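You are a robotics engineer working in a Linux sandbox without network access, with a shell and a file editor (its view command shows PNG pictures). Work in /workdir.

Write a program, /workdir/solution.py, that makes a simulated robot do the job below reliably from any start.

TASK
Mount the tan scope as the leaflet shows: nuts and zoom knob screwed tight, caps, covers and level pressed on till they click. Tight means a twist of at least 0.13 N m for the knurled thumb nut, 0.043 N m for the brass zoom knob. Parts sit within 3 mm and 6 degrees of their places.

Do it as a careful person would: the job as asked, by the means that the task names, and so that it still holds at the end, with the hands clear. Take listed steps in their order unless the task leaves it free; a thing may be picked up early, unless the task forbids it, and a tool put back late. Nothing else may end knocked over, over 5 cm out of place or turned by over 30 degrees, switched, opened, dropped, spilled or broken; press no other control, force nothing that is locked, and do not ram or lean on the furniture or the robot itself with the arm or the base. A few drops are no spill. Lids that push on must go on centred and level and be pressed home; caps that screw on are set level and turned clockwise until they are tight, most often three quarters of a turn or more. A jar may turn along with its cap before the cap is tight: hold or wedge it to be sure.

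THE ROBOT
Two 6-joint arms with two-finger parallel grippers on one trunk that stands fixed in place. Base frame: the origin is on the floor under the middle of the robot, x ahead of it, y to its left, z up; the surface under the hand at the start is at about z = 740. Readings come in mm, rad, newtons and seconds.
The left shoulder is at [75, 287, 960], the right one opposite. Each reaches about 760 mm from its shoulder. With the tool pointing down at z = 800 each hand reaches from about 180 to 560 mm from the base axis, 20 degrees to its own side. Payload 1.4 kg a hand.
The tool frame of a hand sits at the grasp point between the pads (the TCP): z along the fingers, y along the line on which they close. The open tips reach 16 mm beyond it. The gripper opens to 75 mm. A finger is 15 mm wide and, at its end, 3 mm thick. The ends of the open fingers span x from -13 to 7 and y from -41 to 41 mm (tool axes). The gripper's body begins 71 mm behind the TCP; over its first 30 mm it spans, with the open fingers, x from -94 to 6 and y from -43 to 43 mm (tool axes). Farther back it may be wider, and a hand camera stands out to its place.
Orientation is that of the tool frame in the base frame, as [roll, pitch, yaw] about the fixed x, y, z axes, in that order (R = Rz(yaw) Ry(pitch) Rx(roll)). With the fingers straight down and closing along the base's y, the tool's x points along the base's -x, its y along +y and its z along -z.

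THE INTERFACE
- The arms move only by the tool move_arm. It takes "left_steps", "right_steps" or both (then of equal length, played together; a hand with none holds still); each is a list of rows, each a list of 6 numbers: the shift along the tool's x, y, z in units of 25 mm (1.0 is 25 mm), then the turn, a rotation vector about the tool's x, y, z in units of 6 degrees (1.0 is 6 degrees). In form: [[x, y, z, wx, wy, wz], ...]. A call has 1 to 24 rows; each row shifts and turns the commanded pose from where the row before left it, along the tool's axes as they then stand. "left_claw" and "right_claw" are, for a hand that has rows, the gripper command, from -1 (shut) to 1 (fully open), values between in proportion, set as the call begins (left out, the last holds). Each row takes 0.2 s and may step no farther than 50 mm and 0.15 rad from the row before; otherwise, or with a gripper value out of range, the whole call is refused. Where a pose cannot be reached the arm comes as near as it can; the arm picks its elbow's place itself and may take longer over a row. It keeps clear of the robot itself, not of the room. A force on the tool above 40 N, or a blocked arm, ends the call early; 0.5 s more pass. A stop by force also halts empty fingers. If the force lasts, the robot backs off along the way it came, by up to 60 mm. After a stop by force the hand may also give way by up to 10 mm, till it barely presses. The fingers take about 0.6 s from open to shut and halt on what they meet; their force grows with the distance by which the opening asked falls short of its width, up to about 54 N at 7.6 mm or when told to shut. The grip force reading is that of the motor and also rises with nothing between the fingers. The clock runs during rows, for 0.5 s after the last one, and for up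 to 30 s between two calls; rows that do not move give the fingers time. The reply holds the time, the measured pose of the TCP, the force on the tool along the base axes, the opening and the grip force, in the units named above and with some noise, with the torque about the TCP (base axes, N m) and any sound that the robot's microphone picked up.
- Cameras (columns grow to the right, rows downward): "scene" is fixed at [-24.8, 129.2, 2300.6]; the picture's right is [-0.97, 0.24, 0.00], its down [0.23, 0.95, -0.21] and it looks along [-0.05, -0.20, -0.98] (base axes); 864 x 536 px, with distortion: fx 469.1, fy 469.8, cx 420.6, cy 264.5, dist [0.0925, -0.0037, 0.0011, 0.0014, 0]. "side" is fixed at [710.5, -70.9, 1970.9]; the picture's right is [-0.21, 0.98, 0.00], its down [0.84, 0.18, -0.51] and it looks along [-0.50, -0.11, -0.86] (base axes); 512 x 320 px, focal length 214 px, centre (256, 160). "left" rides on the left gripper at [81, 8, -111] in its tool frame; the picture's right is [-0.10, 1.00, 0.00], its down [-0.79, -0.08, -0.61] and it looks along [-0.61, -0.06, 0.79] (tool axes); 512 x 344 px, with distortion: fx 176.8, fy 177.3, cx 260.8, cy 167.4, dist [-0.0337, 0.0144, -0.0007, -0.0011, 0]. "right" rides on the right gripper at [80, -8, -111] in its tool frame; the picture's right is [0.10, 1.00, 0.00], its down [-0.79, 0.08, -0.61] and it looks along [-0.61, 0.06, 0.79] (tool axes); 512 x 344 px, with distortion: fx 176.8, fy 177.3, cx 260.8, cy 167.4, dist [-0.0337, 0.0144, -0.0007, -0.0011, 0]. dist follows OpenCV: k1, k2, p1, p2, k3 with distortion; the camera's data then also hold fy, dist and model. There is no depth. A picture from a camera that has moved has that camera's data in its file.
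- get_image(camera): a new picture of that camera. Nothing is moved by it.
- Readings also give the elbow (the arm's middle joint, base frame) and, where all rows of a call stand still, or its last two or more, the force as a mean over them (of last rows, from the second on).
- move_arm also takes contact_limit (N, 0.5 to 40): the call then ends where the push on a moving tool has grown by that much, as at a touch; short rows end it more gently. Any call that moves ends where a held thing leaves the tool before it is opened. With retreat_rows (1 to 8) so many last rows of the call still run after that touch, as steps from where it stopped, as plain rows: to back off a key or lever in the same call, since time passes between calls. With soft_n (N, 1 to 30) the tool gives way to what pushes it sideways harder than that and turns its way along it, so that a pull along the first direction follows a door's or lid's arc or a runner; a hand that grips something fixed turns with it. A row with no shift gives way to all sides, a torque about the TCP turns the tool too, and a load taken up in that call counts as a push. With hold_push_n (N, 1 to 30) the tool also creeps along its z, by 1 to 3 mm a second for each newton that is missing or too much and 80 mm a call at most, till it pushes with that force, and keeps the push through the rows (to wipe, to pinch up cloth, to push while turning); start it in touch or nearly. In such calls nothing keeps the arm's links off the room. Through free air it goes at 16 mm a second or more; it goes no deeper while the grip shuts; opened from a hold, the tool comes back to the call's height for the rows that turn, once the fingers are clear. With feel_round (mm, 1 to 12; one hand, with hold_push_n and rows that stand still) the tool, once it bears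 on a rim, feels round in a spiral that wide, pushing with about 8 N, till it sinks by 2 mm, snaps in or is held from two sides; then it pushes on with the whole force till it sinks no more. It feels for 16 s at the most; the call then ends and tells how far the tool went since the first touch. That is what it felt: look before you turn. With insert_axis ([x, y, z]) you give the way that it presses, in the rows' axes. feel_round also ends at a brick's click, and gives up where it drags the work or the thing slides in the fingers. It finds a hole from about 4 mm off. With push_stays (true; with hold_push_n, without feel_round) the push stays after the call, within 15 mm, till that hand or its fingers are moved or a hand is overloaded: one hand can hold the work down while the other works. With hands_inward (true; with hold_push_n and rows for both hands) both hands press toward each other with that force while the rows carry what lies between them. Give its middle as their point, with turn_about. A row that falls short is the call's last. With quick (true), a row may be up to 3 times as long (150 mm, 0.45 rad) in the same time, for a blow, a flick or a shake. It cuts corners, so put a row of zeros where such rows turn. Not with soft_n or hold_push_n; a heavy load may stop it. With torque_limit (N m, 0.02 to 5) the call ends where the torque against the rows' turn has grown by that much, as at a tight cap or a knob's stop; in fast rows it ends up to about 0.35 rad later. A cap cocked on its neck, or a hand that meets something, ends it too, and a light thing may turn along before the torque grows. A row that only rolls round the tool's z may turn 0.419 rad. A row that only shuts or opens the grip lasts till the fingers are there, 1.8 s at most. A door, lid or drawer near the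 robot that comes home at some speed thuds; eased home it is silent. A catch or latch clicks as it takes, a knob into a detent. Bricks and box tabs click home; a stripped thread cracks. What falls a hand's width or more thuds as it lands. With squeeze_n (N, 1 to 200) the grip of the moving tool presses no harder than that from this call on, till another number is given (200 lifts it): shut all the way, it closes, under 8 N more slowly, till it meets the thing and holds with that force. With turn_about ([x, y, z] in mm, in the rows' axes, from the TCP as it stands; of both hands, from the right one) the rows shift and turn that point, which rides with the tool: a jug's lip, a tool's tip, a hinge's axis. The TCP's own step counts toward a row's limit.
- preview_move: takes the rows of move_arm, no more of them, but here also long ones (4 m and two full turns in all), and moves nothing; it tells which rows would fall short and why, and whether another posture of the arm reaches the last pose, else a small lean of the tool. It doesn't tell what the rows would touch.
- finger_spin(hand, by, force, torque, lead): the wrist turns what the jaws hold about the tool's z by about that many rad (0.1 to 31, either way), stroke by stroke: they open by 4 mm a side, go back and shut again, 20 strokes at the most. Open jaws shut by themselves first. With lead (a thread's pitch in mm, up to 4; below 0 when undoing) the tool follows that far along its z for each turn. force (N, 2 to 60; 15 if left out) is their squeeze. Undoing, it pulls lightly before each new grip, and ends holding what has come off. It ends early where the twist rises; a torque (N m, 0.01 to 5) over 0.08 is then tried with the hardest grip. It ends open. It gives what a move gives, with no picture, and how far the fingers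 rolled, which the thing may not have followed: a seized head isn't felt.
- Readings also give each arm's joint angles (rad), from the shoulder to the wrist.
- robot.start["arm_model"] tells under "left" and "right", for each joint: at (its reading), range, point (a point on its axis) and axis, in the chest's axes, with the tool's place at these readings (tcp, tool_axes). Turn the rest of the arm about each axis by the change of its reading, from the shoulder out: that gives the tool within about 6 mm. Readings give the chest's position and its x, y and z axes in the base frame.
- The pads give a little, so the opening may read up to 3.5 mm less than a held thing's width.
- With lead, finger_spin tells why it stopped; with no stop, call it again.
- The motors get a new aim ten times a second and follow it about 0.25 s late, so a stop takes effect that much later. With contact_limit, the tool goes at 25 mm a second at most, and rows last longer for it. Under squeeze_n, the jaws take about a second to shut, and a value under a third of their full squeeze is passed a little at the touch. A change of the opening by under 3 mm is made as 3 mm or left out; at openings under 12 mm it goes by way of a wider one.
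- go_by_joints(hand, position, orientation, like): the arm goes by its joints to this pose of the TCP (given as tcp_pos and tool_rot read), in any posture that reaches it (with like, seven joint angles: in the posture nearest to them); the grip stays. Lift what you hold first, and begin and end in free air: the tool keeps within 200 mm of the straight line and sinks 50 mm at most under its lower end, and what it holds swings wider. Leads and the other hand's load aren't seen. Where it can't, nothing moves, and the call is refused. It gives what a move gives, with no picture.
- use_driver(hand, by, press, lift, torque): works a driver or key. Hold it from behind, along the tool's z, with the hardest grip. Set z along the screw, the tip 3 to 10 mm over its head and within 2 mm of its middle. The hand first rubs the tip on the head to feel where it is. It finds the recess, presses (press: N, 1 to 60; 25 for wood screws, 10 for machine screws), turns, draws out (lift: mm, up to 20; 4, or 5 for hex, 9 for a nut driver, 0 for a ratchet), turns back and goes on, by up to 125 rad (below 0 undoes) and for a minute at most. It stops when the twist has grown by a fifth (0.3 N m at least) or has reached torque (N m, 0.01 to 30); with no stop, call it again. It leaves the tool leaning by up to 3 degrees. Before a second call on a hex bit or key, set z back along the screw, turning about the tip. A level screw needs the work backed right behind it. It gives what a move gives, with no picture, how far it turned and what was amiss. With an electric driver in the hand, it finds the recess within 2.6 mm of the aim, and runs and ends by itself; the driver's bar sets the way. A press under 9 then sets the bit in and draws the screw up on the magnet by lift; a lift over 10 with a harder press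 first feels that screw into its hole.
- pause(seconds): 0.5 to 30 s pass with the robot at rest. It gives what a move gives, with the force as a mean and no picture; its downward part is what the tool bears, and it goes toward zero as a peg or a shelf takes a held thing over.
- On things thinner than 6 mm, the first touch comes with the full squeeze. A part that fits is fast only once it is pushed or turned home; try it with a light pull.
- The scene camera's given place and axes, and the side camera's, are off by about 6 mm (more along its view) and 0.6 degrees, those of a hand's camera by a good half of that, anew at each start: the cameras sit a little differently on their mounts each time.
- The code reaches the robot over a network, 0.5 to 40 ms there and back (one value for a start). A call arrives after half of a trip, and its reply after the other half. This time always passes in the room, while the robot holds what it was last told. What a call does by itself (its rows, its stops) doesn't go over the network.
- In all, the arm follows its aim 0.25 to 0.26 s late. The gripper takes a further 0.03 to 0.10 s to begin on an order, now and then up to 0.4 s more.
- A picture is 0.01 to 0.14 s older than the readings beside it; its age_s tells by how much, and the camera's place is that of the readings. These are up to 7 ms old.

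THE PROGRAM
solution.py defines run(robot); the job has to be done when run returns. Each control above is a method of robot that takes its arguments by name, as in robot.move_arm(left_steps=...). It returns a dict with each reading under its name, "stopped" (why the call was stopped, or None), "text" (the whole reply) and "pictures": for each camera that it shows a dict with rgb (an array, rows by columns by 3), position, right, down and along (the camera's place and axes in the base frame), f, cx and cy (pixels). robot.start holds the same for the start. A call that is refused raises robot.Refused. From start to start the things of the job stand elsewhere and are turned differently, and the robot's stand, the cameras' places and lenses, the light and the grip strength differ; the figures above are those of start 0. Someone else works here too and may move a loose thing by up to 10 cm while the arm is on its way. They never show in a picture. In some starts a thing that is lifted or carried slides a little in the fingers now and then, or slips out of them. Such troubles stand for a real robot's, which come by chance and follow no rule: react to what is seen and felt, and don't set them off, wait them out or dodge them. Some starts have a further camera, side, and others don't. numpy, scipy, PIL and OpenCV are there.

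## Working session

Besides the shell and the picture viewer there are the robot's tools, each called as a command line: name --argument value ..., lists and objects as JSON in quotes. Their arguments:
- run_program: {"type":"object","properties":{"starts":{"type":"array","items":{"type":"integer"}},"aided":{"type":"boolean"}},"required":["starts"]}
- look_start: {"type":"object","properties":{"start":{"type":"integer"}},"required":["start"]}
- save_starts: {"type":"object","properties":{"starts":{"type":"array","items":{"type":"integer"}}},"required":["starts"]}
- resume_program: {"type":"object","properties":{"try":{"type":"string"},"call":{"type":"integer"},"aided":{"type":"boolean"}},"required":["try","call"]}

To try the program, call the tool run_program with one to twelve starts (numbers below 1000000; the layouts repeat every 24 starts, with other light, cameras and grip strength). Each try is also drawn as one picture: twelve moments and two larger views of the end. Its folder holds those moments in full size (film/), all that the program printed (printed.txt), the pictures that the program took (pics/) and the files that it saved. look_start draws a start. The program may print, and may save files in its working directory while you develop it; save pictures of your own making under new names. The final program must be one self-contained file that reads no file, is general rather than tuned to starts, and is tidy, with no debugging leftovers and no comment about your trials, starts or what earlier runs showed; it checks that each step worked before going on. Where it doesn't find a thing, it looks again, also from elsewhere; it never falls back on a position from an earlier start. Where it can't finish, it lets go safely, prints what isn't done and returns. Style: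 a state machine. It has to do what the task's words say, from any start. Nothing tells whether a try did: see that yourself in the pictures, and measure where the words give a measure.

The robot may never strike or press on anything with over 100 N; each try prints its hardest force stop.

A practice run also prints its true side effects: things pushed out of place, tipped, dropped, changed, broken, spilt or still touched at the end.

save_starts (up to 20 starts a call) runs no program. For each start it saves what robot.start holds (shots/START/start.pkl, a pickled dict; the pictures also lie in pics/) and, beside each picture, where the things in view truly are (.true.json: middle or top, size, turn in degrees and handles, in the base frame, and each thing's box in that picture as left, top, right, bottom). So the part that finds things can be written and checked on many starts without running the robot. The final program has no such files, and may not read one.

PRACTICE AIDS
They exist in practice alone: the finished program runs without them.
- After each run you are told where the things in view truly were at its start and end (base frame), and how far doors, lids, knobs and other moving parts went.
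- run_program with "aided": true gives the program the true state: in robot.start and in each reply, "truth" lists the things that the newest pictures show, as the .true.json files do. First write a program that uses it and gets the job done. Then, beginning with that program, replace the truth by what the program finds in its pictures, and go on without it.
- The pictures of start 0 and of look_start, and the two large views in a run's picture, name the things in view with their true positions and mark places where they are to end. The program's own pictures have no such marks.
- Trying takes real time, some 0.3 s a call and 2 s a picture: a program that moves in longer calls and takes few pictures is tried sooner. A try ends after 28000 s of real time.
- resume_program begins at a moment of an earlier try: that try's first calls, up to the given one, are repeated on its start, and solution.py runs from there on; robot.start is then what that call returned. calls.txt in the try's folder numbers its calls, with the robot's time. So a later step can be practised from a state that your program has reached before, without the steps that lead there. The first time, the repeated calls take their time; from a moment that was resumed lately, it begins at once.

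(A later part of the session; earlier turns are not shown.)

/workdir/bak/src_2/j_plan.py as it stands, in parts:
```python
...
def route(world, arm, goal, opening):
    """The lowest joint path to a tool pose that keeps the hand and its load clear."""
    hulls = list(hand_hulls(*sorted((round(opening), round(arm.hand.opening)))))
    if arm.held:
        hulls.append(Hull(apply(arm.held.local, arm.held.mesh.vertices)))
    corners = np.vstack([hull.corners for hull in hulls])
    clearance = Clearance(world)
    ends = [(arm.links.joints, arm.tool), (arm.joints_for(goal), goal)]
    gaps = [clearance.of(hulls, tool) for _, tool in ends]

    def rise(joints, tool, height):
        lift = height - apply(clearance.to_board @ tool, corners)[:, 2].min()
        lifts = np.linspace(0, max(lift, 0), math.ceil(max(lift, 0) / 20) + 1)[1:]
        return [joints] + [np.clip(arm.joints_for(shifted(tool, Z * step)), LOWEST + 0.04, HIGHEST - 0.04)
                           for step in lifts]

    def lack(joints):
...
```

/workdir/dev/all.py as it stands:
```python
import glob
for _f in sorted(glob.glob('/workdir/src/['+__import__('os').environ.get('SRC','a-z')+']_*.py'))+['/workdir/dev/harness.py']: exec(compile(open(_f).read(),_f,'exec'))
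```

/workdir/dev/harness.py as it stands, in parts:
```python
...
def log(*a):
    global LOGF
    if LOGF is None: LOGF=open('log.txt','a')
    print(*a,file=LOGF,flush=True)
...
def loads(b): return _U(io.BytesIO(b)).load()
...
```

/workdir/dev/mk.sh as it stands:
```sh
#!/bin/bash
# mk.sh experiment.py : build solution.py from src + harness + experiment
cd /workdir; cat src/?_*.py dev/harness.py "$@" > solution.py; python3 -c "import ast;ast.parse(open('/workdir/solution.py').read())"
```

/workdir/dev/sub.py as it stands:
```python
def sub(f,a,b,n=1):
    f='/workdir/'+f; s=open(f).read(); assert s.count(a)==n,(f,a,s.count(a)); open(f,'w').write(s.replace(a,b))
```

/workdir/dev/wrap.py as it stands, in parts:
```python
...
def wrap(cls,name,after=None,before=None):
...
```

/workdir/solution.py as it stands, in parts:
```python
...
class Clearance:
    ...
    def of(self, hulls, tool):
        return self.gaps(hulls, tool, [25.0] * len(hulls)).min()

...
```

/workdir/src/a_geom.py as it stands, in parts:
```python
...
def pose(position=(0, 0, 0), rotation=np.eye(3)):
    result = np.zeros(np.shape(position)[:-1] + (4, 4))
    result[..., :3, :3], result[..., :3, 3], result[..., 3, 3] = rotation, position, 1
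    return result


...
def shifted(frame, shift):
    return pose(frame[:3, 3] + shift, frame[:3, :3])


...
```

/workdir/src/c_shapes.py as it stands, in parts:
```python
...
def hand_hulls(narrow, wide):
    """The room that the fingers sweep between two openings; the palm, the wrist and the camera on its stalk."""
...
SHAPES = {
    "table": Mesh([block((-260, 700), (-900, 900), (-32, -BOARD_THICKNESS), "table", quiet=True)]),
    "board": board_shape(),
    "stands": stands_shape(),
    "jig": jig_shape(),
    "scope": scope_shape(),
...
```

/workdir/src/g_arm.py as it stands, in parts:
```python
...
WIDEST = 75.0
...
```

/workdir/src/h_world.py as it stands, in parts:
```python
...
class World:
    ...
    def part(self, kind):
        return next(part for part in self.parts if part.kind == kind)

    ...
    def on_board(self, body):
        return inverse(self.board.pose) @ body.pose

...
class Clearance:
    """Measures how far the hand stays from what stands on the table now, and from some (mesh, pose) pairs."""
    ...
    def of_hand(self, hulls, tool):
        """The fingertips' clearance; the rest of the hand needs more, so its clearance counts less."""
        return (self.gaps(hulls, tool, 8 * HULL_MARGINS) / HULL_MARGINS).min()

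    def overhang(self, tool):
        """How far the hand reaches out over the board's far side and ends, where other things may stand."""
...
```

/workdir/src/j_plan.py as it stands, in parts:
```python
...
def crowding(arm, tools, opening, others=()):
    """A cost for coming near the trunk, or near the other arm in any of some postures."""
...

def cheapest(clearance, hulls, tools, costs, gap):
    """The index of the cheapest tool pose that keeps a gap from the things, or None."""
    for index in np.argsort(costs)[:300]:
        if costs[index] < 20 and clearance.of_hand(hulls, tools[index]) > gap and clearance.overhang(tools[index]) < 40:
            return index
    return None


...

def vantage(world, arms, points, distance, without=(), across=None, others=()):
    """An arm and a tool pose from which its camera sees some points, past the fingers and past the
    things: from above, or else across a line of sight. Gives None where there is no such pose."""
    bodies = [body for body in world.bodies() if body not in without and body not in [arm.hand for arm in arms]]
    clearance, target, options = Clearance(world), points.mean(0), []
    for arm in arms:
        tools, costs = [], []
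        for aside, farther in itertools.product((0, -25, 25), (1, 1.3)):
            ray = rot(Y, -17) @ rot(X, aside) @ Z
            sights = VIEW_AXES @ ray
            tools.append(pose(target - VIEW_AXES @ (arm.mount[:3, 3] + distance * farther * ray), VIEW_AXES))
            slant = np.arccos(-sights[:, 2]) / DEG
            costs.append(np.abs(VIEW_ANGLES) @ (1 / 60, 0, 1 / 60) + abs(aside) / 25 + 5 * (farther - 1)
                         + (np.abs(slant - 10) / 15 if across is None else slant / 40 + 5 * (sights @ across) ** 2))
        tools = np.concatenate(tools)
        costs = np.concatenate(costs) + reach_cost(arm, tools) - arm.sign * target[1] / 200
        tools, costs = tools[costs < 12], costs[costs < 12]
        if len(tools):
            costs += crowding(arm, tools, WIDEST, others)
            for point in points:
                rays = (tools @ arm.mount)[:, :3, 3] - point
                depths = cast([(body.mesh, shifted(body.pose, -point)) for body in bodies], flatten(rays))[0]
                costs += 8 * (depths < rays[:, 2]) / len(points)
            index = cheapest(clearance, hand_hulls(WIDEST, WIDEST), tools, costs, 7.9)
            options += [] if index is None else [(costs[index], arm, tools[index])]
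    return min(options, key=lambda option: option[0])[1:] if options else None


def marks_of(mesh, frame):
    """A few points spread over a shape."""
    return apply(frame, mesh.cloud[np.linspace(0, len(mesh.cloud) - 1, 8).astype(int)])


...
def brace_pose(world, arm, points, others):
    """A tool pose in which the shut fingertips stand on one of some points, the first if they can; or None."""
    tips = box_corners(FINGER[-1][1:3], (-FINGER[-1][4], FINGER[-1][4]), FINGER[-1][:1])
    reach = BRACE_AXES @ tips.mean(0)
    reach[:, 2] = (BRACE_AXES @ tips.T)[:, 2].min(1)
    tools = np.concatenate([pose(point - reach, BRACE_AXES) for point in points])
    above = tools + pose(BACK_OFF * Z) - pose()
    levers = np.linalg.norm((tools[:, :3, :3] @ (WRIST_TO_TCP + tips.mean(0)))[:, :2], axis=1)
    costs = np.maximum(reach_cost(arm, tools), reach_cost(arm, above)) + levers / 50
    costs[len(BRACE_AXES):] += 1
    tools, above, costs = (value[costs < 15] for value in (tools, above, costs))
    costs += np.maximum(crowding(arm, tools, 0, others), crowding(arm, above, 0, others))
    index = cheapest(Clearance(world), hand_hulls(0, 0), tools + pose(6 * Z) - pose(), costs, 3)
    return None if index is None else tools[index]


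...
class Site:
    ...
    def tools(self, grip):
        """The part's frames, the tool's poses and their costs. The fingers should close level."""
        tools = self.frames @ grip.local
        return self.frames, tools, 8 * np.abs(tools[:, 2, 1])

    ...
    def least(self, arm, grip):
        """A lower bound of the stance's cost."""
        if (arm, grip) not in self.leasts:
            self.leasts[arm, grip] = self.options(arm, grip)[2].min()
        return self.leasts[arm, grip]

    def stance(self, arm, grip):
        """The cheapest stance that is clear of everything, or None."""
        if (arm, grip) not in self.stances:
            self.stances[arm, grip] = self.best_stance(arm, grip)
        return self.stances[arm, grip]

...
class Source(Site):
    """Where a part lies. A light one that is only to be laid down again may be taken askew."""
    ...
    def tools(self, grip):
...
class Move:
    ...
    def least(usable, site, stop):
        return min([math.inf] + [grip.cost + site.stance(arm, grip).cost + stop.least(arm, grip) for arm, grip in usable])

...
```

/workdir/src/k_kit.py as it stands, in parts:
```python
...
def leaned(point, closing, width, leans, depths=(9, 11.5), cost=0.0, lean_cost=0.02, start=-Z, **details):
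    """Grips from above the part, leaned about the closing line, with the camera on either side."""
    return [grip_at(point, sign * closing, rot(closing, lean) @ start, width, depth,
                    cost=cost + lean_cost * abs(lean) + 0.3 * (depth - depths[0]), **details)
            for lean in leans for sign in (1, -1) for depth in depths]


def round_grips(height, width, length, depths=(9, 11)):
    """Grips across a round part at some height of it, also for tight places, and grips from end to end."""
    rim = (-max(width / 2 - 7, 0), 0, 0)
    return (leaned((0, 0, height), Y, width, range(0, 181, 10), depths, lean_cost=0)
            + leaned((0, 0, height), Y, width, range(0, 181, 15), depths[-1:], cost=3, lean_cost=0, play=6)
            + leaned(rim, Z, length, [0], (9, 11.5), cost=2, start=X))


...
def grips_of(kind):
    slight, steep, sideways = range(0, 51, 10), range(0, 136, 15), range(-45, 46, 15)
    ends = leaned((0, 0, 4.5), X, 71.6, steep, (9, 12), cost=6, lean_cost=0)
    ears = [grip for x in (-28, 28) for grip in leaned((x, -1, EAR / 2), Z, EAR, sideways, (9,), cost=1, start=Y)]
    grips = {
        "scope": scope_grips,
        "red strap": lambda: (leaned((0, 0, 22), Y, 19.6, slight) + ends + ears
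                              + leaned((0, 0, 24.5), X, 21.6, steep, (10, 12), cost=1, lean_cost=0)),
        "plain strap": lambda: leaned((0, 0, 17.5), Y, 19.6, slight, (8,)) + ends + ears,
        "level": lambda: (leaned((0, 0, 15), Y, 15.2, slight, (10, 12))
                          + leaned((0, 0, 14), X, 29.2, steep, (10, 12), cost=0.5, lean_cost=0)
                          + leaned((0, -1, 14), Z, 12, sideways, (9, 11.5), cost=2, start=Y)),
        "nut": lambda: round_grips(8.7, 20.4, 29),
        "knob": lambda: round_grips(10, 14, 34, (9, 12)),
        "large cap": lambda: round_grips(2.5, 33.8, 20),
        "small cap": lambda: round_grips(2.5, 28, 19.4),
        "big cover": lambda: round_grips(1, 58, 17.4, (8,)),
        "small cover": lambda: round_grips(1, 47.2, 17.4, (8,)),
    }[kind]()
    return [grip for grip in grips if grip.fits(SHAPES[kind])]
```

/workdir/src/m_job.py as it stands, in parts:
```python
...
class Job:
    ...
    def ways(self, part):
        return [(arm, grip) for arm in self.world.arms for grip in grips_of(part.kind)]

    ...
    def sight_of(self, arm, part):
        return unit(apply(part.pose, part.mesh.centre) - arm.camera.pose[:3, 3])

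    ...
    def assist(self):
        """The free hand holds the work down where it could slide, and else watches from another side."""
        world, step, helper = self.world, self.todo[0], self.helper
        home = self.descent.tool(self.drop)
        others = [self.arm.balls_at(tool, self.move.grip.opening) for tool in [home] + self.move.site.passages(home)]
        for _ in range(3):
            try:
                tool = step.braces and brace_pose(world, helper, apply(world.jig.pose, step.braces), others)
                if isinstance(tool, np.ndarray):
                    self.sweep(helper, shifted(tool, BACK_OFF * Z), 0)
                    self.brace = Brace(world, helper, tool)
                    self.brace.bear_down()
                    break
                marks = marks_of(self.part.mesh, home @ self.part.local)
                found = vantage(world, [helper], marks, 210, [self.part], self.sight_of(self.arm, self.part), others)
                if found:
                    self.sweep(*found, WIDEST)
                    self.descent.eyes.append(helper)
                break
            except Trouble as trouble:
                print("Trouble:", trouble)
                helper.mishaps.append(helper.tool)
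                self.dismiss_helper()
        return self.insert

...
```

```bash
cd /workdir; grep -v -E "look|settle|fingers|held|stroke|judge|cmd|STATE|is_at|released|confirm|torque" /tmp/fake_start0/log.txt | cut -c1-220; grep -B3 -A3 vantage /tmp/fake_start1/log.txt | sed -n 8,30p | cut -c1-150
```

```text
   vantage ('left', array([357., 142., 918.]), array([ 0.,  0., -1.])) 0.1s
   vantage ('left', array([485., 143., 908.]), array([ 0.34,  0.  , -0.94])) 0.0s
   vantage ('right', array([ 358., -300.,  920.]), array([ 0.,  0., -1.])) 0.0s
   vantage ('right', array([ 512., -300.,  917.]), array([ 0.17,  0.  , -0.98])) 0.0s
  discover 4 True [] 18.6s | 
  plan red strap [  13. -145.   -0.] right Site cost 1.9 (0.0 0.3 0.2) w 19.6 take z,x [-0.  0. -1.] [-1.   -0.06  0.  ] leave [ 0.  0. -1.] [ 0.5  -0.87  0.  ] 1.3s
  plan scope [110. 215.  34.] left Seat cost 1.6 (0.6 0.5 0.5) w 48.4 take z,x [ 0.   -0.5  -0.87] [-0.    0.87 -0.5 ] leave [ 0.   -0.5  -0.87] [-0.    0.87 -0.5 ] 1.5s
   vantage ('right', array([309., -15., 835.]), array([ 0.5 ,  0.15, -0.85])) 0.0s
   vantage ('right', array([262.,  -1., 865.]), array([ 0.56,  0.16, -0.81])) 0.0s
  ENTER scope True aim [ 0. -0.] h 0.1
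  plan red strap [-105.  -90.    0.] right Seat cost 1.5 (0.0 0.2 1.2) w 19.6 take z,x [ 0.  0. -1.] [ 0.5  -0.87 -0.  ] leave [ 0.  0. -1.] [-1.  0. -0.] 0.1s
   vantage ('left', array([407., -13., 911.]), array([ 0.12, -0.82, -0.56])) 0.0s
  ENTER red strap True aim [ 0. -0.] h 3.1
  plan plain strap [157. -93.   0.] right Seat cost 6.5 (0.4 3.0 3.1) w 19.6 take z,x [ 0.34 -0.05 -0.94] [-0.93  0.15 -0.34] leave [ 0.34  0.   -0.94] [-0.94  0.   -0.34] 0.0s
   vantage ('left', array([423., 101., 904.]), array([ 0.  , -0.87, -0.5 ])) 0.0s
  ENTER plain strap True aim [ 0. -0.] h 9.1
  plan nut [  72. -413.   10.] right Site cost 6.8 (2.0 1.0 0.6) w 29 take z,x [-0.07 -0.1  -0.99] [-0.54 -0.83  0.12] leave [ 0.22  0.01 -0.97] [-0.97 -0.05 -0.23] 4.3s
  plan nut [-105.  -90.   10.] right Seat cost 3.3 (0.6 2.4 0.2) w 20.4 take z,x [ 0.07 -0.5  -0.86] [ 0.02 -0.87  0.5 ] leave [ 0.85 -0.15 -0.5 ] [-0.49  0.09 -0.87] 0.4s
   vantage ('left', array([489.,  21., 896.]), array([ 0.16, -0.56, -0.81])) 0.0s
  ENTER far right nut True aim [0. 0.] h 4.6
  turning right 485.0 285.0 lean 0 0.1s
  tightened [ 0.1 -0.1  0.3] 
  plan nut [ 82. -70.  10.] right Site cost 7.0 (0.6 1.5 1.7) w 20.4 take z,x [ 0.    0.05 -1.  ] [-1.    0.07  0.  ] leave [ 0.05  0.   -1.  ] [-0.05  1.   -0.  ] 2.7s
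  plan nut [-105.  -90.   10.] right Seat cost 3.0 (0.6 2.2 0.2) w 20.4 take z,x [ 0.07 -0.5  -0.87] [ 0.01 -0.87  0.5 ] leave [ 0.75  0.43 -0.5 ] [-0.43 -0.25 -0.87] 0.3s
   vantage ('left', array([479.,  16., 920.]), array([-0.09, -0.33, -0.94])) 0.0s
  ENTER far left nut True aim [ 0. -0.] h 4.7
  turning right 495.0 295.0 lean 10 0.1s
  tightened [0.1 0.  2.2] 
  plan nut [ 116. -399.   10.] right Seat cost 4.4 (0.6 3.3 0.4) w 20.4 take z,x [ 0.17 -0.47 -0.87] [-0.2   0.85 -0.49] leave [ 0.66 -0.56 -0.5 ] [ 0.38 -0.32  0.87] 0.2s
   vantage ('left', array([482.,   8., 877.]), array([ 0.18, -0.88, -0.43])) 0.0s
  ENTER near right nut True aim [0. 0.] h 4.8
  turning right 485.0 285.0 lean 0 0.1s
  tightened [ 0.  -0.   0.3] 
  plan nut [ 121. -135.   10.] right Site cost 6.9 (2.0 1.6 0.5) w 29 take z,x [ 0.08 -0.28 -0.96] [-0.26  0.92 -0.29] leave [ 0.12  0.01 -0.99] [-0.99 -0.05 -0.12] 1.1s
  plan nut [  90. -165.   10.] right Seat cost 2.9 (0.6 2.0 0.3) w 20.4 take z,x [-0.07  0.34 -0.94] [-0.04  0.94  0.34] leave [ 0.47  0.81 -0.34] [-0.17 -0.3  -0.94] 0.1s
   vantage ('left', array([431.,  10., 920.]), array([-0.17, -0.3 , -0.94])) 0.0s
  ENTER near left nut True aim [0. 0.] h 4.8
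  turning right 500.0 300.0 lean 0 0.1s
  tightened [-0.   0.   0.5] 
  plan knob [ -20. -370.   24.] right Seat cost 0.5 (0.0 0.2 0.3) w 14 take z,x [ 0.41 -0.49 -0.77] [-0.49  0.59 -0.64] leave [ 0.32  0.56 -0.77] [-0.38 -0.66 -0.64] 0.1s
   vantage ('left', array([402., 167., 905.]), array([ 0.56, -0.5 , -0.66])) 0.0s
  ENTER zoom knob True aim [ 0. -0.] h 4.0
  turning left 420.0 220.0 lean 10 0.1s
  tightened [-0.1 -0.1 -0.2] 
  plan large cap [-104.  127.   10.] right Seat cost 1.0 (0.0 0.4 0.6) w 33.8 take z,x [-0.  0. -1.] [ 0.64 -0.77 -0.  ] leave [ 0. -0. -1.] [-0.34  0.94 -0.  ] 0.1s
   vantage ('left', array([302., -88., 917.]), array([ 0.87,  0.  , -0.5 ])) 0.0s
   vantage ('left', array([ 288., -125.,  933.]), array([ 0.75, -0.5 , -0.43])) 0.0s
   ! 712 right  ['heard: snap']
  ENTER large cap True aim [-0.  0.] h -0.0
  plan small cap [-70. 281.  14.] left Seat cost 6.4 (0.6 3.1 2.7) w 28 take z,x [ 0.5  -0.   -0.87] [-0.87 -0.01 -0.5 ] leave [ 0.5  -0.   -0.87] [-0.87 -0.   -0.5 ] 0.2s
  brace_pose right (array([ 29., -59., 109.]), array([ 0.  ,  0.5 , -0.87]), array([-1.,  0.,  0.])) 0.1s
  braced [-0.0 -0.0 0.0|-0.0 0.0 0.0] F [0 0 0]
   ! 755 left  ['heard: snap']
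  ENTER small cap True aim [ 0. -0.] h 0.0
  plan big cover [ -74. -164.   29.] right Seat cost 4.4 (0.0 1.7 2.7) w 58 take z,x [ 0.15  0.5  -0.85] [ 0.09 -0.87 -0.49] leave [ 0.3   0.5  -0.81] [ 0.17 -0.87 -0.47] 0.2s
  brace_pose left (array([ -5.,   5., 114.]), array([ 0.38, -0.32, -0.87]), array([-0.66,  0.56, -0.5 ])) 0.0s
  braced [-0.0 -0.1 0.0|-0.0 -0.0 -0.0] F [0 0 0]
   ! 799 right  ['heard: snap']
  ENTER big cover True aim [0. 0.] h -0.0
  plan small cover [-59. 364.  23.] left Seat cost 3.5 (0.0 0.2 3.2) w 47.2 take z,x [-0. -0. -1.] [ 0.  1. -0.] leave [ 0.87 -0.   -0.5 ] [ 0.  1. -0.] 0.2s
  brace_pose right (array([ -3.,  -2., 114.]), array([ 0.2 ,  0.17, -0.97]), array([-0.74, -0.62, -0.26])) 0.0s
  braced [-0.0 0.0 0.0|-0.0 0.0 0.0] F [0 0 0]
   ! 842 left  ['heard: snap']
  ENTER small cover True aim [0. 0.] h 0.0
  plan level [ 153. -413.   -0.] right Site cost 4.8 (1.1 1.1 0.2) w 29.2 take z,x [ 0.66 -0.27 -0.7 ] [-0.65  0.26 -0.72] leave [ 0.35  0.61 -0.71] [-0.35 -0.61 -0.71] 0.5s
  plan level [-90. 165.  -0.] right Seat cost 2.4 (0.6 0.5 1.3) w 15.2 take z,x [ 0. -0. -1.] [ 0.86 -0.5   0.  ] leave [-0. -0. -1.] [-1.  0.  0.] 0.1s
   vantage ('left', array([337., -37., 911.]), array([ 0.6 , -0.68, -0.43])) 0.0s
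   ! 903 right  ['heard: snap']
  ENTER level True aim [0. 0.] h -0.0
   vantage ('left', array([446.,  55., 941.]), array([-0.04, -0.17, -0.98])) 0.0s
   vantage ('right', array([ 429., -176.,  948.]), array([ 0.17,  0.  , -0.98])) 0.0s
END [] t 1127 calls 916 cpu 103
   vantage ('right', array([ 358., -303.,  919.]), array([ 0.,  0., -1.])) 0.0s
   look 7 right [-0.7 0.3 0.0|-0.0 -0.1 -0.0] jig:0.87/302 board:0.86/232 stands:0.83/32 hand:0.98/85 jig [0.2 -0.1 0.0|-0.0 -0.0 -0.0] 0.2s
   vantage ('right', array([ 511., -302.,  916.]), array([ 0.17,  0.  , -0.98])) 0.0s
   look 9 right [0.0 -0.3 -0.0|-0.0 0.0 -0.0] jig:0.87/191 board:0.83/94 stands:0.91/19 hand:0.98/86 jig [0.1 -0.1 0.0|-0.0 -0.0 -0.0] 0.2s
  discover 4 True [] 16.1s | 
STATE choose scope call 9 t 11 cpu 18
--
   look 20 left [0.2 0.3 0.2|-0.0 -0.0 0.0] jig:0.91/60 board:0.97/46 red strap:0.77/21 plain strap:0.84/122 nut:0.85/55 nut:0.91/30 nut:0.91/26 nut:0
    held [-0.2 0.1 -0.1|-0.1 -0.1 0.0] 
STATE assist scope call 20 t 25 cpu 21
   vantage ('right', array([310., -16., 835.]), array([ 0.5 ,  0.15, -0.85])) 0.0s
   vantage ('right', array([263.,  -3., 865.]), array([ 0.56,  0.16, -0.81])) 0.0s
STATE insert scope call 21 t 29 cpu 22
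   settle 1.0 in 1 trim [-0.0 -0.0 0.0|0.0 -0.0 -0.0]
   look 23 left [0.0 0.2 0.0|-0.0 -0.0 0.0] jig:0.88/88 board:0.97/47 red strap:0.88/19 plain strap:0.84/124 nut:0.82/59 nut:0.88/29 nut:0.92/25 nut:0
--
   look 57 right [-0.3 -0.2 0.0|0.0 -0.0 -0.0] jig:0.87/109 board:0.97/20 scope:0.92/125 plain strap:0.88/75 nut:0.91/35 nut:0.91/63 nut:0.92/62 big c
    held [-0.1 0.0 0.0|-0.1 0.0 -0.1] 
STATE assist red strap call 57 t 63 cpu 26
   vantage ('left', array([ 311., -148.,  849.]), array([ 0.5 , -0.43, -0.75])) 0.0s
   vantage ('left', array([ 279., -156.,  912.]), array([ 0.54, -0.54, -0.64])) 0.0s
STATE insert red strap call 58 t 68 cpu 26
   settle 1.0 in 1 trim [0.0 0.0 -0.0|-0.0 0.0 -0.0]
```

```bash
cd /workdir; cat > /tmp/e.py <<'EOF'
exec(open('/workdir/dev/sub.py').read())
P='src/j_plan.py'
sub(P,'''def cheapest(clearance, hulls, tools, costs, gap):
    """The index of the cheapest tool pose that keeps a gap from the things, or None."""
    for index in np.argsort(costs)[:300]:
        if costs[index] < 20 and clearance.of_hand(hulls, tools[index]) > gap and clearance.overhang(tools[index]) < 40:
            return index
    return None
''','''def cheapest(clearance, tools, costs, free):
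    """The index of the cheapest tool pose that passes a test and stays over the board, or None."""
    for index in np.argsort(costs)[:300]:
        if costs[index] < 20 and free(tools[index]) and clearance.overhang(tools[index]) < 40:
            return index
    return None
''')
sub(P,'''def vantage(world, arms, points, distance, without=(), across=None, others=()):''','''def vantage(world, arms, points, distance, without=(), across=None, others=(), besides=()):''')
sub(P,'''clearance, target, options = Clearance(world), points.mean(0), []''','''clearance, target, options = Clearance(world, besides=besides), points.mean(0), []''')
sub(P,'''            costs += crowding(arm, tools, WIDEST, others)
''','''            costs += 4 * crowding(arm, tools, WIDEST, others)
''')
sub(P,'''            index = cheapest(clearance, hand_hulls(WIDEST, WIDEST), tools, costs, 7.9)
''','''            index = cheapest(clearance, tools, costs, lambda tool: clearance.of(hand_hulls(0, WIDEST), tool) > 24)
''')
sub(P,'''    index = cheapest(Clearance(world), hand_hulls(0, 0), tools + pose(6 * Z) - pose(), costs, 3)
''','''    clearance = Clearance(world)
    index = cheapest(clearance, tools, costs, lambda tool: clearance.of_hand(hand_hulls(0, 0), shifted(tool, 6 * Z)) > 3)
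''')
J='src/m_job.py'
sub(J,'''                marks = marks_of(self.part.mesh, home @ self.part.local)
                found = vantage(world, [helper], marks, 210, [self.part], self.sight_of(self.arm, self.part), others)
''','''                seated = (self.part.mesh, home @ self.part.local)
                found = vantage(world, [helper], marks_of(*seated), 210, [self.part],
                                self.sight_of(self.arm, self.part), others, [seated])
''')
EOF
python3 /tmp/e.py; export OMP_NUM_THREADS=1; (timeout 570 python3 dev/fake.py 2 drop:scope move:nut drop:nut drop:level move:big_cover > /tmp/f2.txt 2>&1 &  timeout 570 python3 dev/fake.py 3 move:scope drop:red_strap drop:knob drop:small_cap drop:big_cover > /tmp/f3.txt 2>&1; wait); tail /tmp/f2.txt /tmp/f3.txt; for s in 2 3; do grep -E "plan|EVENT|discover|TROUBLE|CRASH|CLOSE|RANGE|END|None|False" /tmp/fake_start$s/log.txt | cut -c1-150; done
```

```text
==> /tmp/f2.txt <==
Not done: far right nut
Not done: far left nut
Not done: near right nut
Not done: near left nut
Not done: zoom knob
Not done: large cap
Not done: small cap
Not done: big cover
Not done: small cover
Not done: level

==> /tmp/f3.txt <==
Not done: far right nut
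Not done: far left nut
Not done: near right nut
Not done: near left nut
Not done: zoom knob
Not done: large cap
Not done: small cap
Not done: big cover
Not done: small cover
Not done: level
  discover 4 True [] 14.6s | 
  plan scope [110. 215.  34.] left Seat cost 1.4 (0.4 0.6 0.5) w 48.4 take z,x [ 0.   -0.34 -0.94] [ 0.    0.94 -0.34] leave [-0.   -0.34 -0.94] [ 0. 
EVENT laid scope [196.54 261.58  11.79] [ 0.93  0.09 -0.37]
TROUBLE carry the left arm was stopped on its way
  discover 4 True [] 43.7s | BAD scope at [200. 263.  13.] d105 tilt 112/0; miss scope[110 215]
TROUBLE choose no way to take the scope to its place
  discover 2 True [] 12.5s | ['']
TROUBLE choose no way to take the scope to its place
  discover 2 True [] 14.8s | ['']
TROUBLE choose no way to take the scope to its place
  discover 2 True [] 14.5s | ['']
TROUBLE choose no way to take the scope to its place
  discover 2 True [] 15.3s | ['']
TROUBLE choose no way to take the scope to its place
  discover 2 True [] 16.8s | ['']
TROUBLE choose no way to take the scope to its place
  discover 2 True [] 14.0s | ['']
TROUBLE choose no way to take the scope to its place
  discover 2 True [] 10.2s | ['']
TROUBLE choose no way to take the scope to its place
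  discover 2 True [] 10.8s | ['']
TROUBLE choose no way to take the scope to its place
END ['scope', 'red strap', 'plain strap', 'far right nut', 'far left nut', 'near right nut', 'near left nut', 'zoom knob', 'large cap', 'small cap', '
  discover 4 True [] 19.1s | 
  plan scope [110. 216.  34.] left Seat cost 1.0 (0.0 0.5 0.4) w 48.4 take z,x [ 0.  0. -1.] [0. 1. 0.] leave [ 0.  0. -1.] [0. 1. 0.] 2.0s
EVENT laid scope [ 53.39 161.73  25.7 ] [0. 0. 1.]
  confirm scope False True  0.1s
  discover 3 True [] 21.0s | ['']
  plan scope [ 53. 162.  25.] left Seat cost 1.8 (0.6 0.9 0.3) w 48.4 take z,x [ 0.24 -0.45 -0.86] [-0.32  0.8  -0.5 ] leave [-0.   -0.5  -0.87] [ 0. 
  plan red strap [  74. -162.    0.] right Seat cost 2.1 (0.4 0.4 1.3) w 19.6 take z,x [ 0.34  0.04 -0.94] [-0.93 -0.1  -0.34] leave [ 0.34 -0.   -0.9
EVENT laid red strap [  74.48 -164.12   27.  ] [-0.  0. -1.]
TROUBLE carry the right arm was stopped on its way
  discover 2 True [] 1.1s | ['']
TROUBLE choose no way to take the red strap to its place
  discover 2 True [] 1.1s | ['']
TROUBLE choose no way to take the red strap to its place
  discover 2 True [] 0.9s | ['']
TROUBLE choose no way to take the red strap to its place
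  discover 2 True [] 0.9s | ['']
TROUBLE choose no way to take the red strap to its place
  discover 2 True [] 0.9s | ['']
TROUBLE choose no way to take the red strap to its place
  discover 2 True [] 0.9s | ['']
TROUBLE choose no way to take the red strap to its place
  discover 2 True [] 1.0s | ['']
TROUBLE choose no way to take the red strap to its place
  discover 2 True [] 1.0s | ['']
TROUBLE choose no way to take the red strap to its place
  discover 2 True [] 0.9s | ['']
TROUBLE choose no way to take the red strap to its place
END ['red strap', 'plain strap', 'far right nut', 'far left nut', 'near right nut', 'near left nut', 'zoom knob', 'large cap', 'small cap', 'big cover
```

```bash
cd /workdir; export OMP_NUM_THREADS=1; ls /tmp/fake_start3/ck* | tail -22 | head -4; cat > /tmp/t.py <<'EOF'
exec(open('/workdir/dev/all.py').read())
exec(compile(open('/workdir/dev/wrap.py').read(),'wrap','exec'))
os.chdir('/tmp')
f=sorted(glob.glob('/tmp/fake_start3/ck_*_choose.pkl'))[-3]
j=loads(open(f,'rb').read()); w=j.world; p=w.part('red strap'); print(p.found,w.on_board(p))
C=Clearance(w,[p]); src=Source(C,p,askew=True)
for arm,g in j.ways(p):
    if g.local[2,2]>0.3:
        st=src.stance(arm,g); print(arm.side,g.width,g.local[:3,2],g.local[:3,0],'least %.1f'%src.least(arm,g),st and '%.1f'%st.cost)
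for k in ('red strap','plain strap','level'): print(k,[r[2,:3] for r in SHAPES[k].rests])
EOF
python3 /tmp/t.py
```

```text
/tmp/fake_start3/ck_0080_search.pkl
/tmp/fake_start3/ck_0085_choose.pkl
/tmp/fake_start3/ck_0085_recover.pkl
/tmp/fake_start3/ck_0088_search.pkl
True [[   0.68   -0.73   -0.     74.53]
 [  -0.73   -0.68    0.   -164.26]
 [  -0.      0.     -1.     27.01]
 [   0.      0.      0.      1.  ]]
left 71.6 [0.   0.87 0.5 ] [ 0.   -0.5   0.87] least inf None
left 71.6 [0.   0.87 0.5 ] [ 0.   -0.5   0.87] least inf None
left 71.6 [0.   0.87 0.5 ] [ 0.    0.5  -0.87] least inf None
left 71.6 [0.   0.87 0.5 ] [ 0.    0.5  -0.87] least inf None
left 71.6 [0.   0.71 0.71] [ 0.   -0.71  0.71] least inf None
left 71.6 [0.   0.71 0.71] [ 0.   -0.71  0.71] least 4.6 None
left 71.6 [0.   0.71 0.71] [ 0.    0.71 -0.71] least inf None
left 71.6 [0.   0.71 0.71] [ 0.    0.71 -0.71] least inf None
right 71.6 [0.   0.87 0.5 ] [ 0.   -0.5   0.87] least inf None
right 71.6 [0.   0.87 0.5 ] [ 0.   -0.5   0.87] least inf None
right 71.6 [0.   0.87 0.5 ] [ 0.    0.5  -0.87] least inf None
right 71.6 [0.   0.87 0.5 ] [ 0.    0.5  -0.87] least inf None
right 71.6 [0.   0.71 0.71] [ 0.   -0.71  0.71] least 0.2 None
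right 71.6 [0.   0.71 0.71] [ 0.   -0.71  0.71] least 0.2 None
right 71.6 [0.   0.71 0.71] [ 0.    0.71 -0.71] least inf None
right 71.6 [0.   0.71 0.71] [ 0.    0.71 -0.71] least inf None
red strap [array([0., 1., 0.]), array([0., 0., 1.]), array([-0.,  0., -1.]), array([ 0.63,  0.  , -0.78])]
plain strap [array([0., 0., 1.]), array([0., 1., 0.]), array([ 0.1 ,  0.  , -0.99]), array([-0.38,  0.  , -0.92])]
level [array([-0.,  0., -1.]), array([-1.,  0.,  0.]), array([0., 1., 0.]), array([-0.57,  0.  ,  0.82]), array([0., 0., 1.])]
```

```bash
cd /workdir; export OMP_NUM_THREADS=1; free -m; cat >> dev/wrap.py <<'EOF'
    log('RSS',__import__('resource').getrusage(0).ru_maxrss//1024)
EOF
(timeout 570 python3 dev/fake.py 4 move:nut drop:nut drop:level move:big_cover > /tmp/f4.txt 2>&1 &  timeout 570 python3 dev/fake.py 5 drop:knob drop:small_cap drop:big_cover move:level > /tmp/f5.txt 2>&1; wait); tail /tmp/f4.txt /tmp/f5.txt; for s in 4 5; do grep -E "plan|EVENT|discover|TROUBLE|CRASH|CLOSE|RANGE|END|None|False|RSS" /tmp/fake_start$s/log.txt | cut -c1-110; done
```

```text
               total        used        free      shared  buff/cache   available
Mem:            3984         339        3383          13         486        3644
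Swap:              0           0           0
==> /tmp/f4.txt <==
Trouble: no way to take the nut to its place
Trouble: no way to take the nut to its place
Trouble: no way to take the nut to its place
Not done: near left nut
Not done: zoom knob
Not done: large cap
Not done: small cap
Not done: big cover
Not done: small cover
Not done: level

==> /tmp/f5.txt <==
Trouble: no way to take the knob to its place
Trouble: no way to take the knob to its place
Trouble: no way to take the knob to its place
Trouble: no way to take the knob to its place
Not done: zoom knob
Not done: large cap
Not done: small cap
Not done: big cover
Not done: small cover
Not done: level
  discover 4 True [] 20.6s | BAD nut at [-164.    8.   10.] d7 tilt 90/109
  plan scope [110. 215.  34.] left Seat cost 1.4 (0.4 0.5 0.5) w 48.4 take z,x [-0.   -0.34 -0.94] [ 0.    0.9
  plan red strap [ -64. -363.    0.] right Seat cost 1.4 (0.2 0.2 1.0) w 19.6 take z,x [-0.03 -0.17 -0.99] [ 0
  plan plain strap [  41. -300.    0.] right Seat cost 4.0 (0.2 0.3 3.5) w 19.6 take z,x [ 0.01 -0.17 -0.98] [
  plan nut [-73. -23.  10.] right Seat cost 2.6 (0.6 1.8 0.3) w 20.4 take z,x [ 0.45 -0.22 -0.87] [ 0.73 -0.47
EVENT laid nut [-116.19  -47.46   10.2 ] [-0.86  0.52  0.  ]
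  confirm nut False True  0.1s
  discover 3 True [] 0.7s | ['']
  plan nut [-164.    8.    9.] right Seat cost 5.9 (0.6 5.0 0.2) w 20.4 take z,x [ 0.13  0.54 -0.83] [-0.35  0
EVENT laid nut [-172.62   -9.05    2.5 ] [ 0.  0. -1.]
TROUBLE carry the right arm was stopped on its way
  discover 2 True [] 0.5s | ['']
  plan nut [-116.  -48.   10.] right Seat cost 6.5 (0.6 1.7 4.2) w 20.4 take z,x [ 0.18 -0.05 -0.98] [ 0.84 -0
  plan nut [ 123. -141.   10.] right Site cost 8.6 (0.6 3.5 1.5) w 20.4 take z,x [ 0.13  0.13 -0.98] [-0.45 -0
  plan nut [-105.  -90.   10.] right Seat cost 3.1 (0.6 2.0 0.5) w 20.4 take z,x [ 0.07 -0.34 -0.94] [ 0.03 -0
  plan nut [  38. -184.   10.] right Site cost 10.0 (0.6 3.9 1.2) w 20.4 take z,x [ 0.04  0.04 -1.  ] [-0.67  
  confirm nut False True  0.1s
  discover 3 True [] 0.5s | ['']
  plan nut [  38. -184.   10.] right Site cost 10.0 (0.6 3.9 1.2) w 20.4 take z,x [ 0.04  0.04 -1.  ] [-0.66  
  plan nut [  60. -240.   10.] right Seat cost 4.3 (0.6 2.3 1.4) w 20.4 take z,x [ 0.33 -0.11 -0.94] [-0.83  0
TROUBLE choose no way to take the nut to its place
  discover 2 True [] 0.7s | ['']
TROUBLE choose no way to take the nut to its place
  discover 2 True [] 0.6s | ['']
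TROUBLE choose no way to take the nut to its place
  discover 2 True [] 0.5s | ['']
TROUBLE choose no way to take the nut to its place
  discover 2 True [] 0.5s | ['']
TROUBLE choose no way to take the nut to its place
  discover 2 True [] 0.5s | ['']
TROUBLE choose no way to take the nut to its place
  discover 2 True [] 0.5s | ['']
TROUBLE choose no way to take the nut to its place
  discover 2 True [] 0.5s | ['']
TROUBLE choose no way to take the nut to its place
  discover 2 True [] 0.5s | ['']
TROUBLE choose no way to take the nut to its place
  discover 2 True [] 0.5s | ['']
TROUBLE choose no way to take the nut to its place
END ['near left nut', 'zoom knob', 'large cap', 'small cap', 'big cover', 'small cover', 'level'] t 707 calls 
RSS 157
  discover 4 True [] 20.5s | 
  plan scope [110. 215.  34.] left Seat cost 1.4 (0.4 0.5 0.5) w 48.4 take z,x [ 0.   -0.34 -0.94] [-0.    0.9
  plan red strap [-131. -234.    0.] right Seat cost 1.4 (0.2 0.2 1.0) w 19.6 take z,x [ 0.13  0.12 -0.98] [-0
  plan plain strap [ 128. -163.   -0.] right Seat cost 4.9 (0.4 1.3 3.3) w 19.6 take z,x [ 0.05  0.34 -0.94] [
  plan nut [ 134. -345.   10.] right Seat cost 5.0 (0.6 4.2 0.2) w 20.4 take z,x [ 0.02 -0.5  -0.87] [-0.07 -0
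  plan nut [  61. -296.   10.] right Site cost 6.2 (2.0 0.5 0.6) w 29 take z,x [ 0.06 -0.29 -0.96] [ 0.23 -0.9
  plan nut [-105.  -90.   10.] right Seat cost 3.0 (0.6 1.9 0.5) w 20.4 take z,x [ 0.07 -0.34 -0.94] [ 0.04 -0
  plan nut [  62. -352.   10.] right Seat cost 4.0 (0.6 3.2 0.3) w 20.4 take z,x [ 0.5  -0.04 -0.87] [-0.85  0
  plan nut [  99. -453.   -2.] right Site cost 11.7 (0.6 5.1 2.6) w 20.4 take z,x [ 0.22 -0.27 -0.94] [-0.7   
  plan nut [-90. 180.  10.] left Seat cost 2.6 (0.6 1.6 0.3) w 20.4 take z,x [-0.11 -0.33 -0.94] [-0.45 -0.83 
  plan knob [ -20. -370.   24.] right Seat cost 0.5 (0.0 0.2 0.3) w 14 take z,x [ 0.49 -0.58 -0.64] [-0.42  0.
EVENT laid knob [  18.64 -357.76   17.  ] [-0. -0. -1.]
TROUBLE carry the right arm was stopped on its way
  discover 2 True [] 0.5s | ['']
TROUBLE choose no way to take the knob to its place
  discover 2 True [] 0.5s | ['']
TROUBLE choose no way to take the knob to its place
  discover 2 True [] 0.4s | ['']
TROUBLE choose no way to take the knob to its place
  discover 2 True [] 0.5s | ['']
TROUBLE choose no way to take the knob to its place
  discover 2 True [] 0.5s | ['']
TROUBLE choose no way to take the knob to its place
  discover 2 True [] 0.4s | ['']
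TROUBLE choose no way to take the knob to its place
  discover 2 True [] 0.5s | ['']
TROUBLE choose no way to take the knob to its place
  discover 2 True [] 0.4s | ['']
TROUBLE choose no way to take the knob to its place
  discover 2 True [] 0.5s | ['']
TROUBLE choose no way to take the knob to its place
END ['zoom knob', 'large cap', 'small cap', 'big cover', 'small cover', 'level'] t 780 calls 610 cpu 99
RSS 156
```

```bash
cd /workdir; cat > /tmp/e.py <<'EOF'
exec(open('/workdir/dev/sub.py').read())
K='src/k_kit.py'
sub(K,'''        "nut": lambda: round_grips(8.7, 20.4, 29),
        "knob": lambda: round_grips(10, 14, 34, (9, 12)),
''','''        "nut": lambda: round_grips(8.7, 20.4, 29) + leaned((0, 0, -7), Y, 10.8, (120, 135, 150), cost=1),
        "knob": lambda: round_grips(10, 14, 34, (9, 12)) + leaned((0, 0, 3), Y, 14, (120, 135, 150), (11, 13), cost=1),
''')
EOF
python3 /tmp/e.py; dev/mk.sh dev/wrap.py; export OMP_NUM_THREADS=1; cp -r src /tmp/src_bg; nohup sh -c 'for s in 12 13 16 17 18 19 20 21 22 23 14 15; do nice -n 19 timeout 2000 python3 dev/fake.py $s > /tmp/f$s.txt 2>&1; done' > /dev/null 2>&1 &
```

```text
(no output)
```

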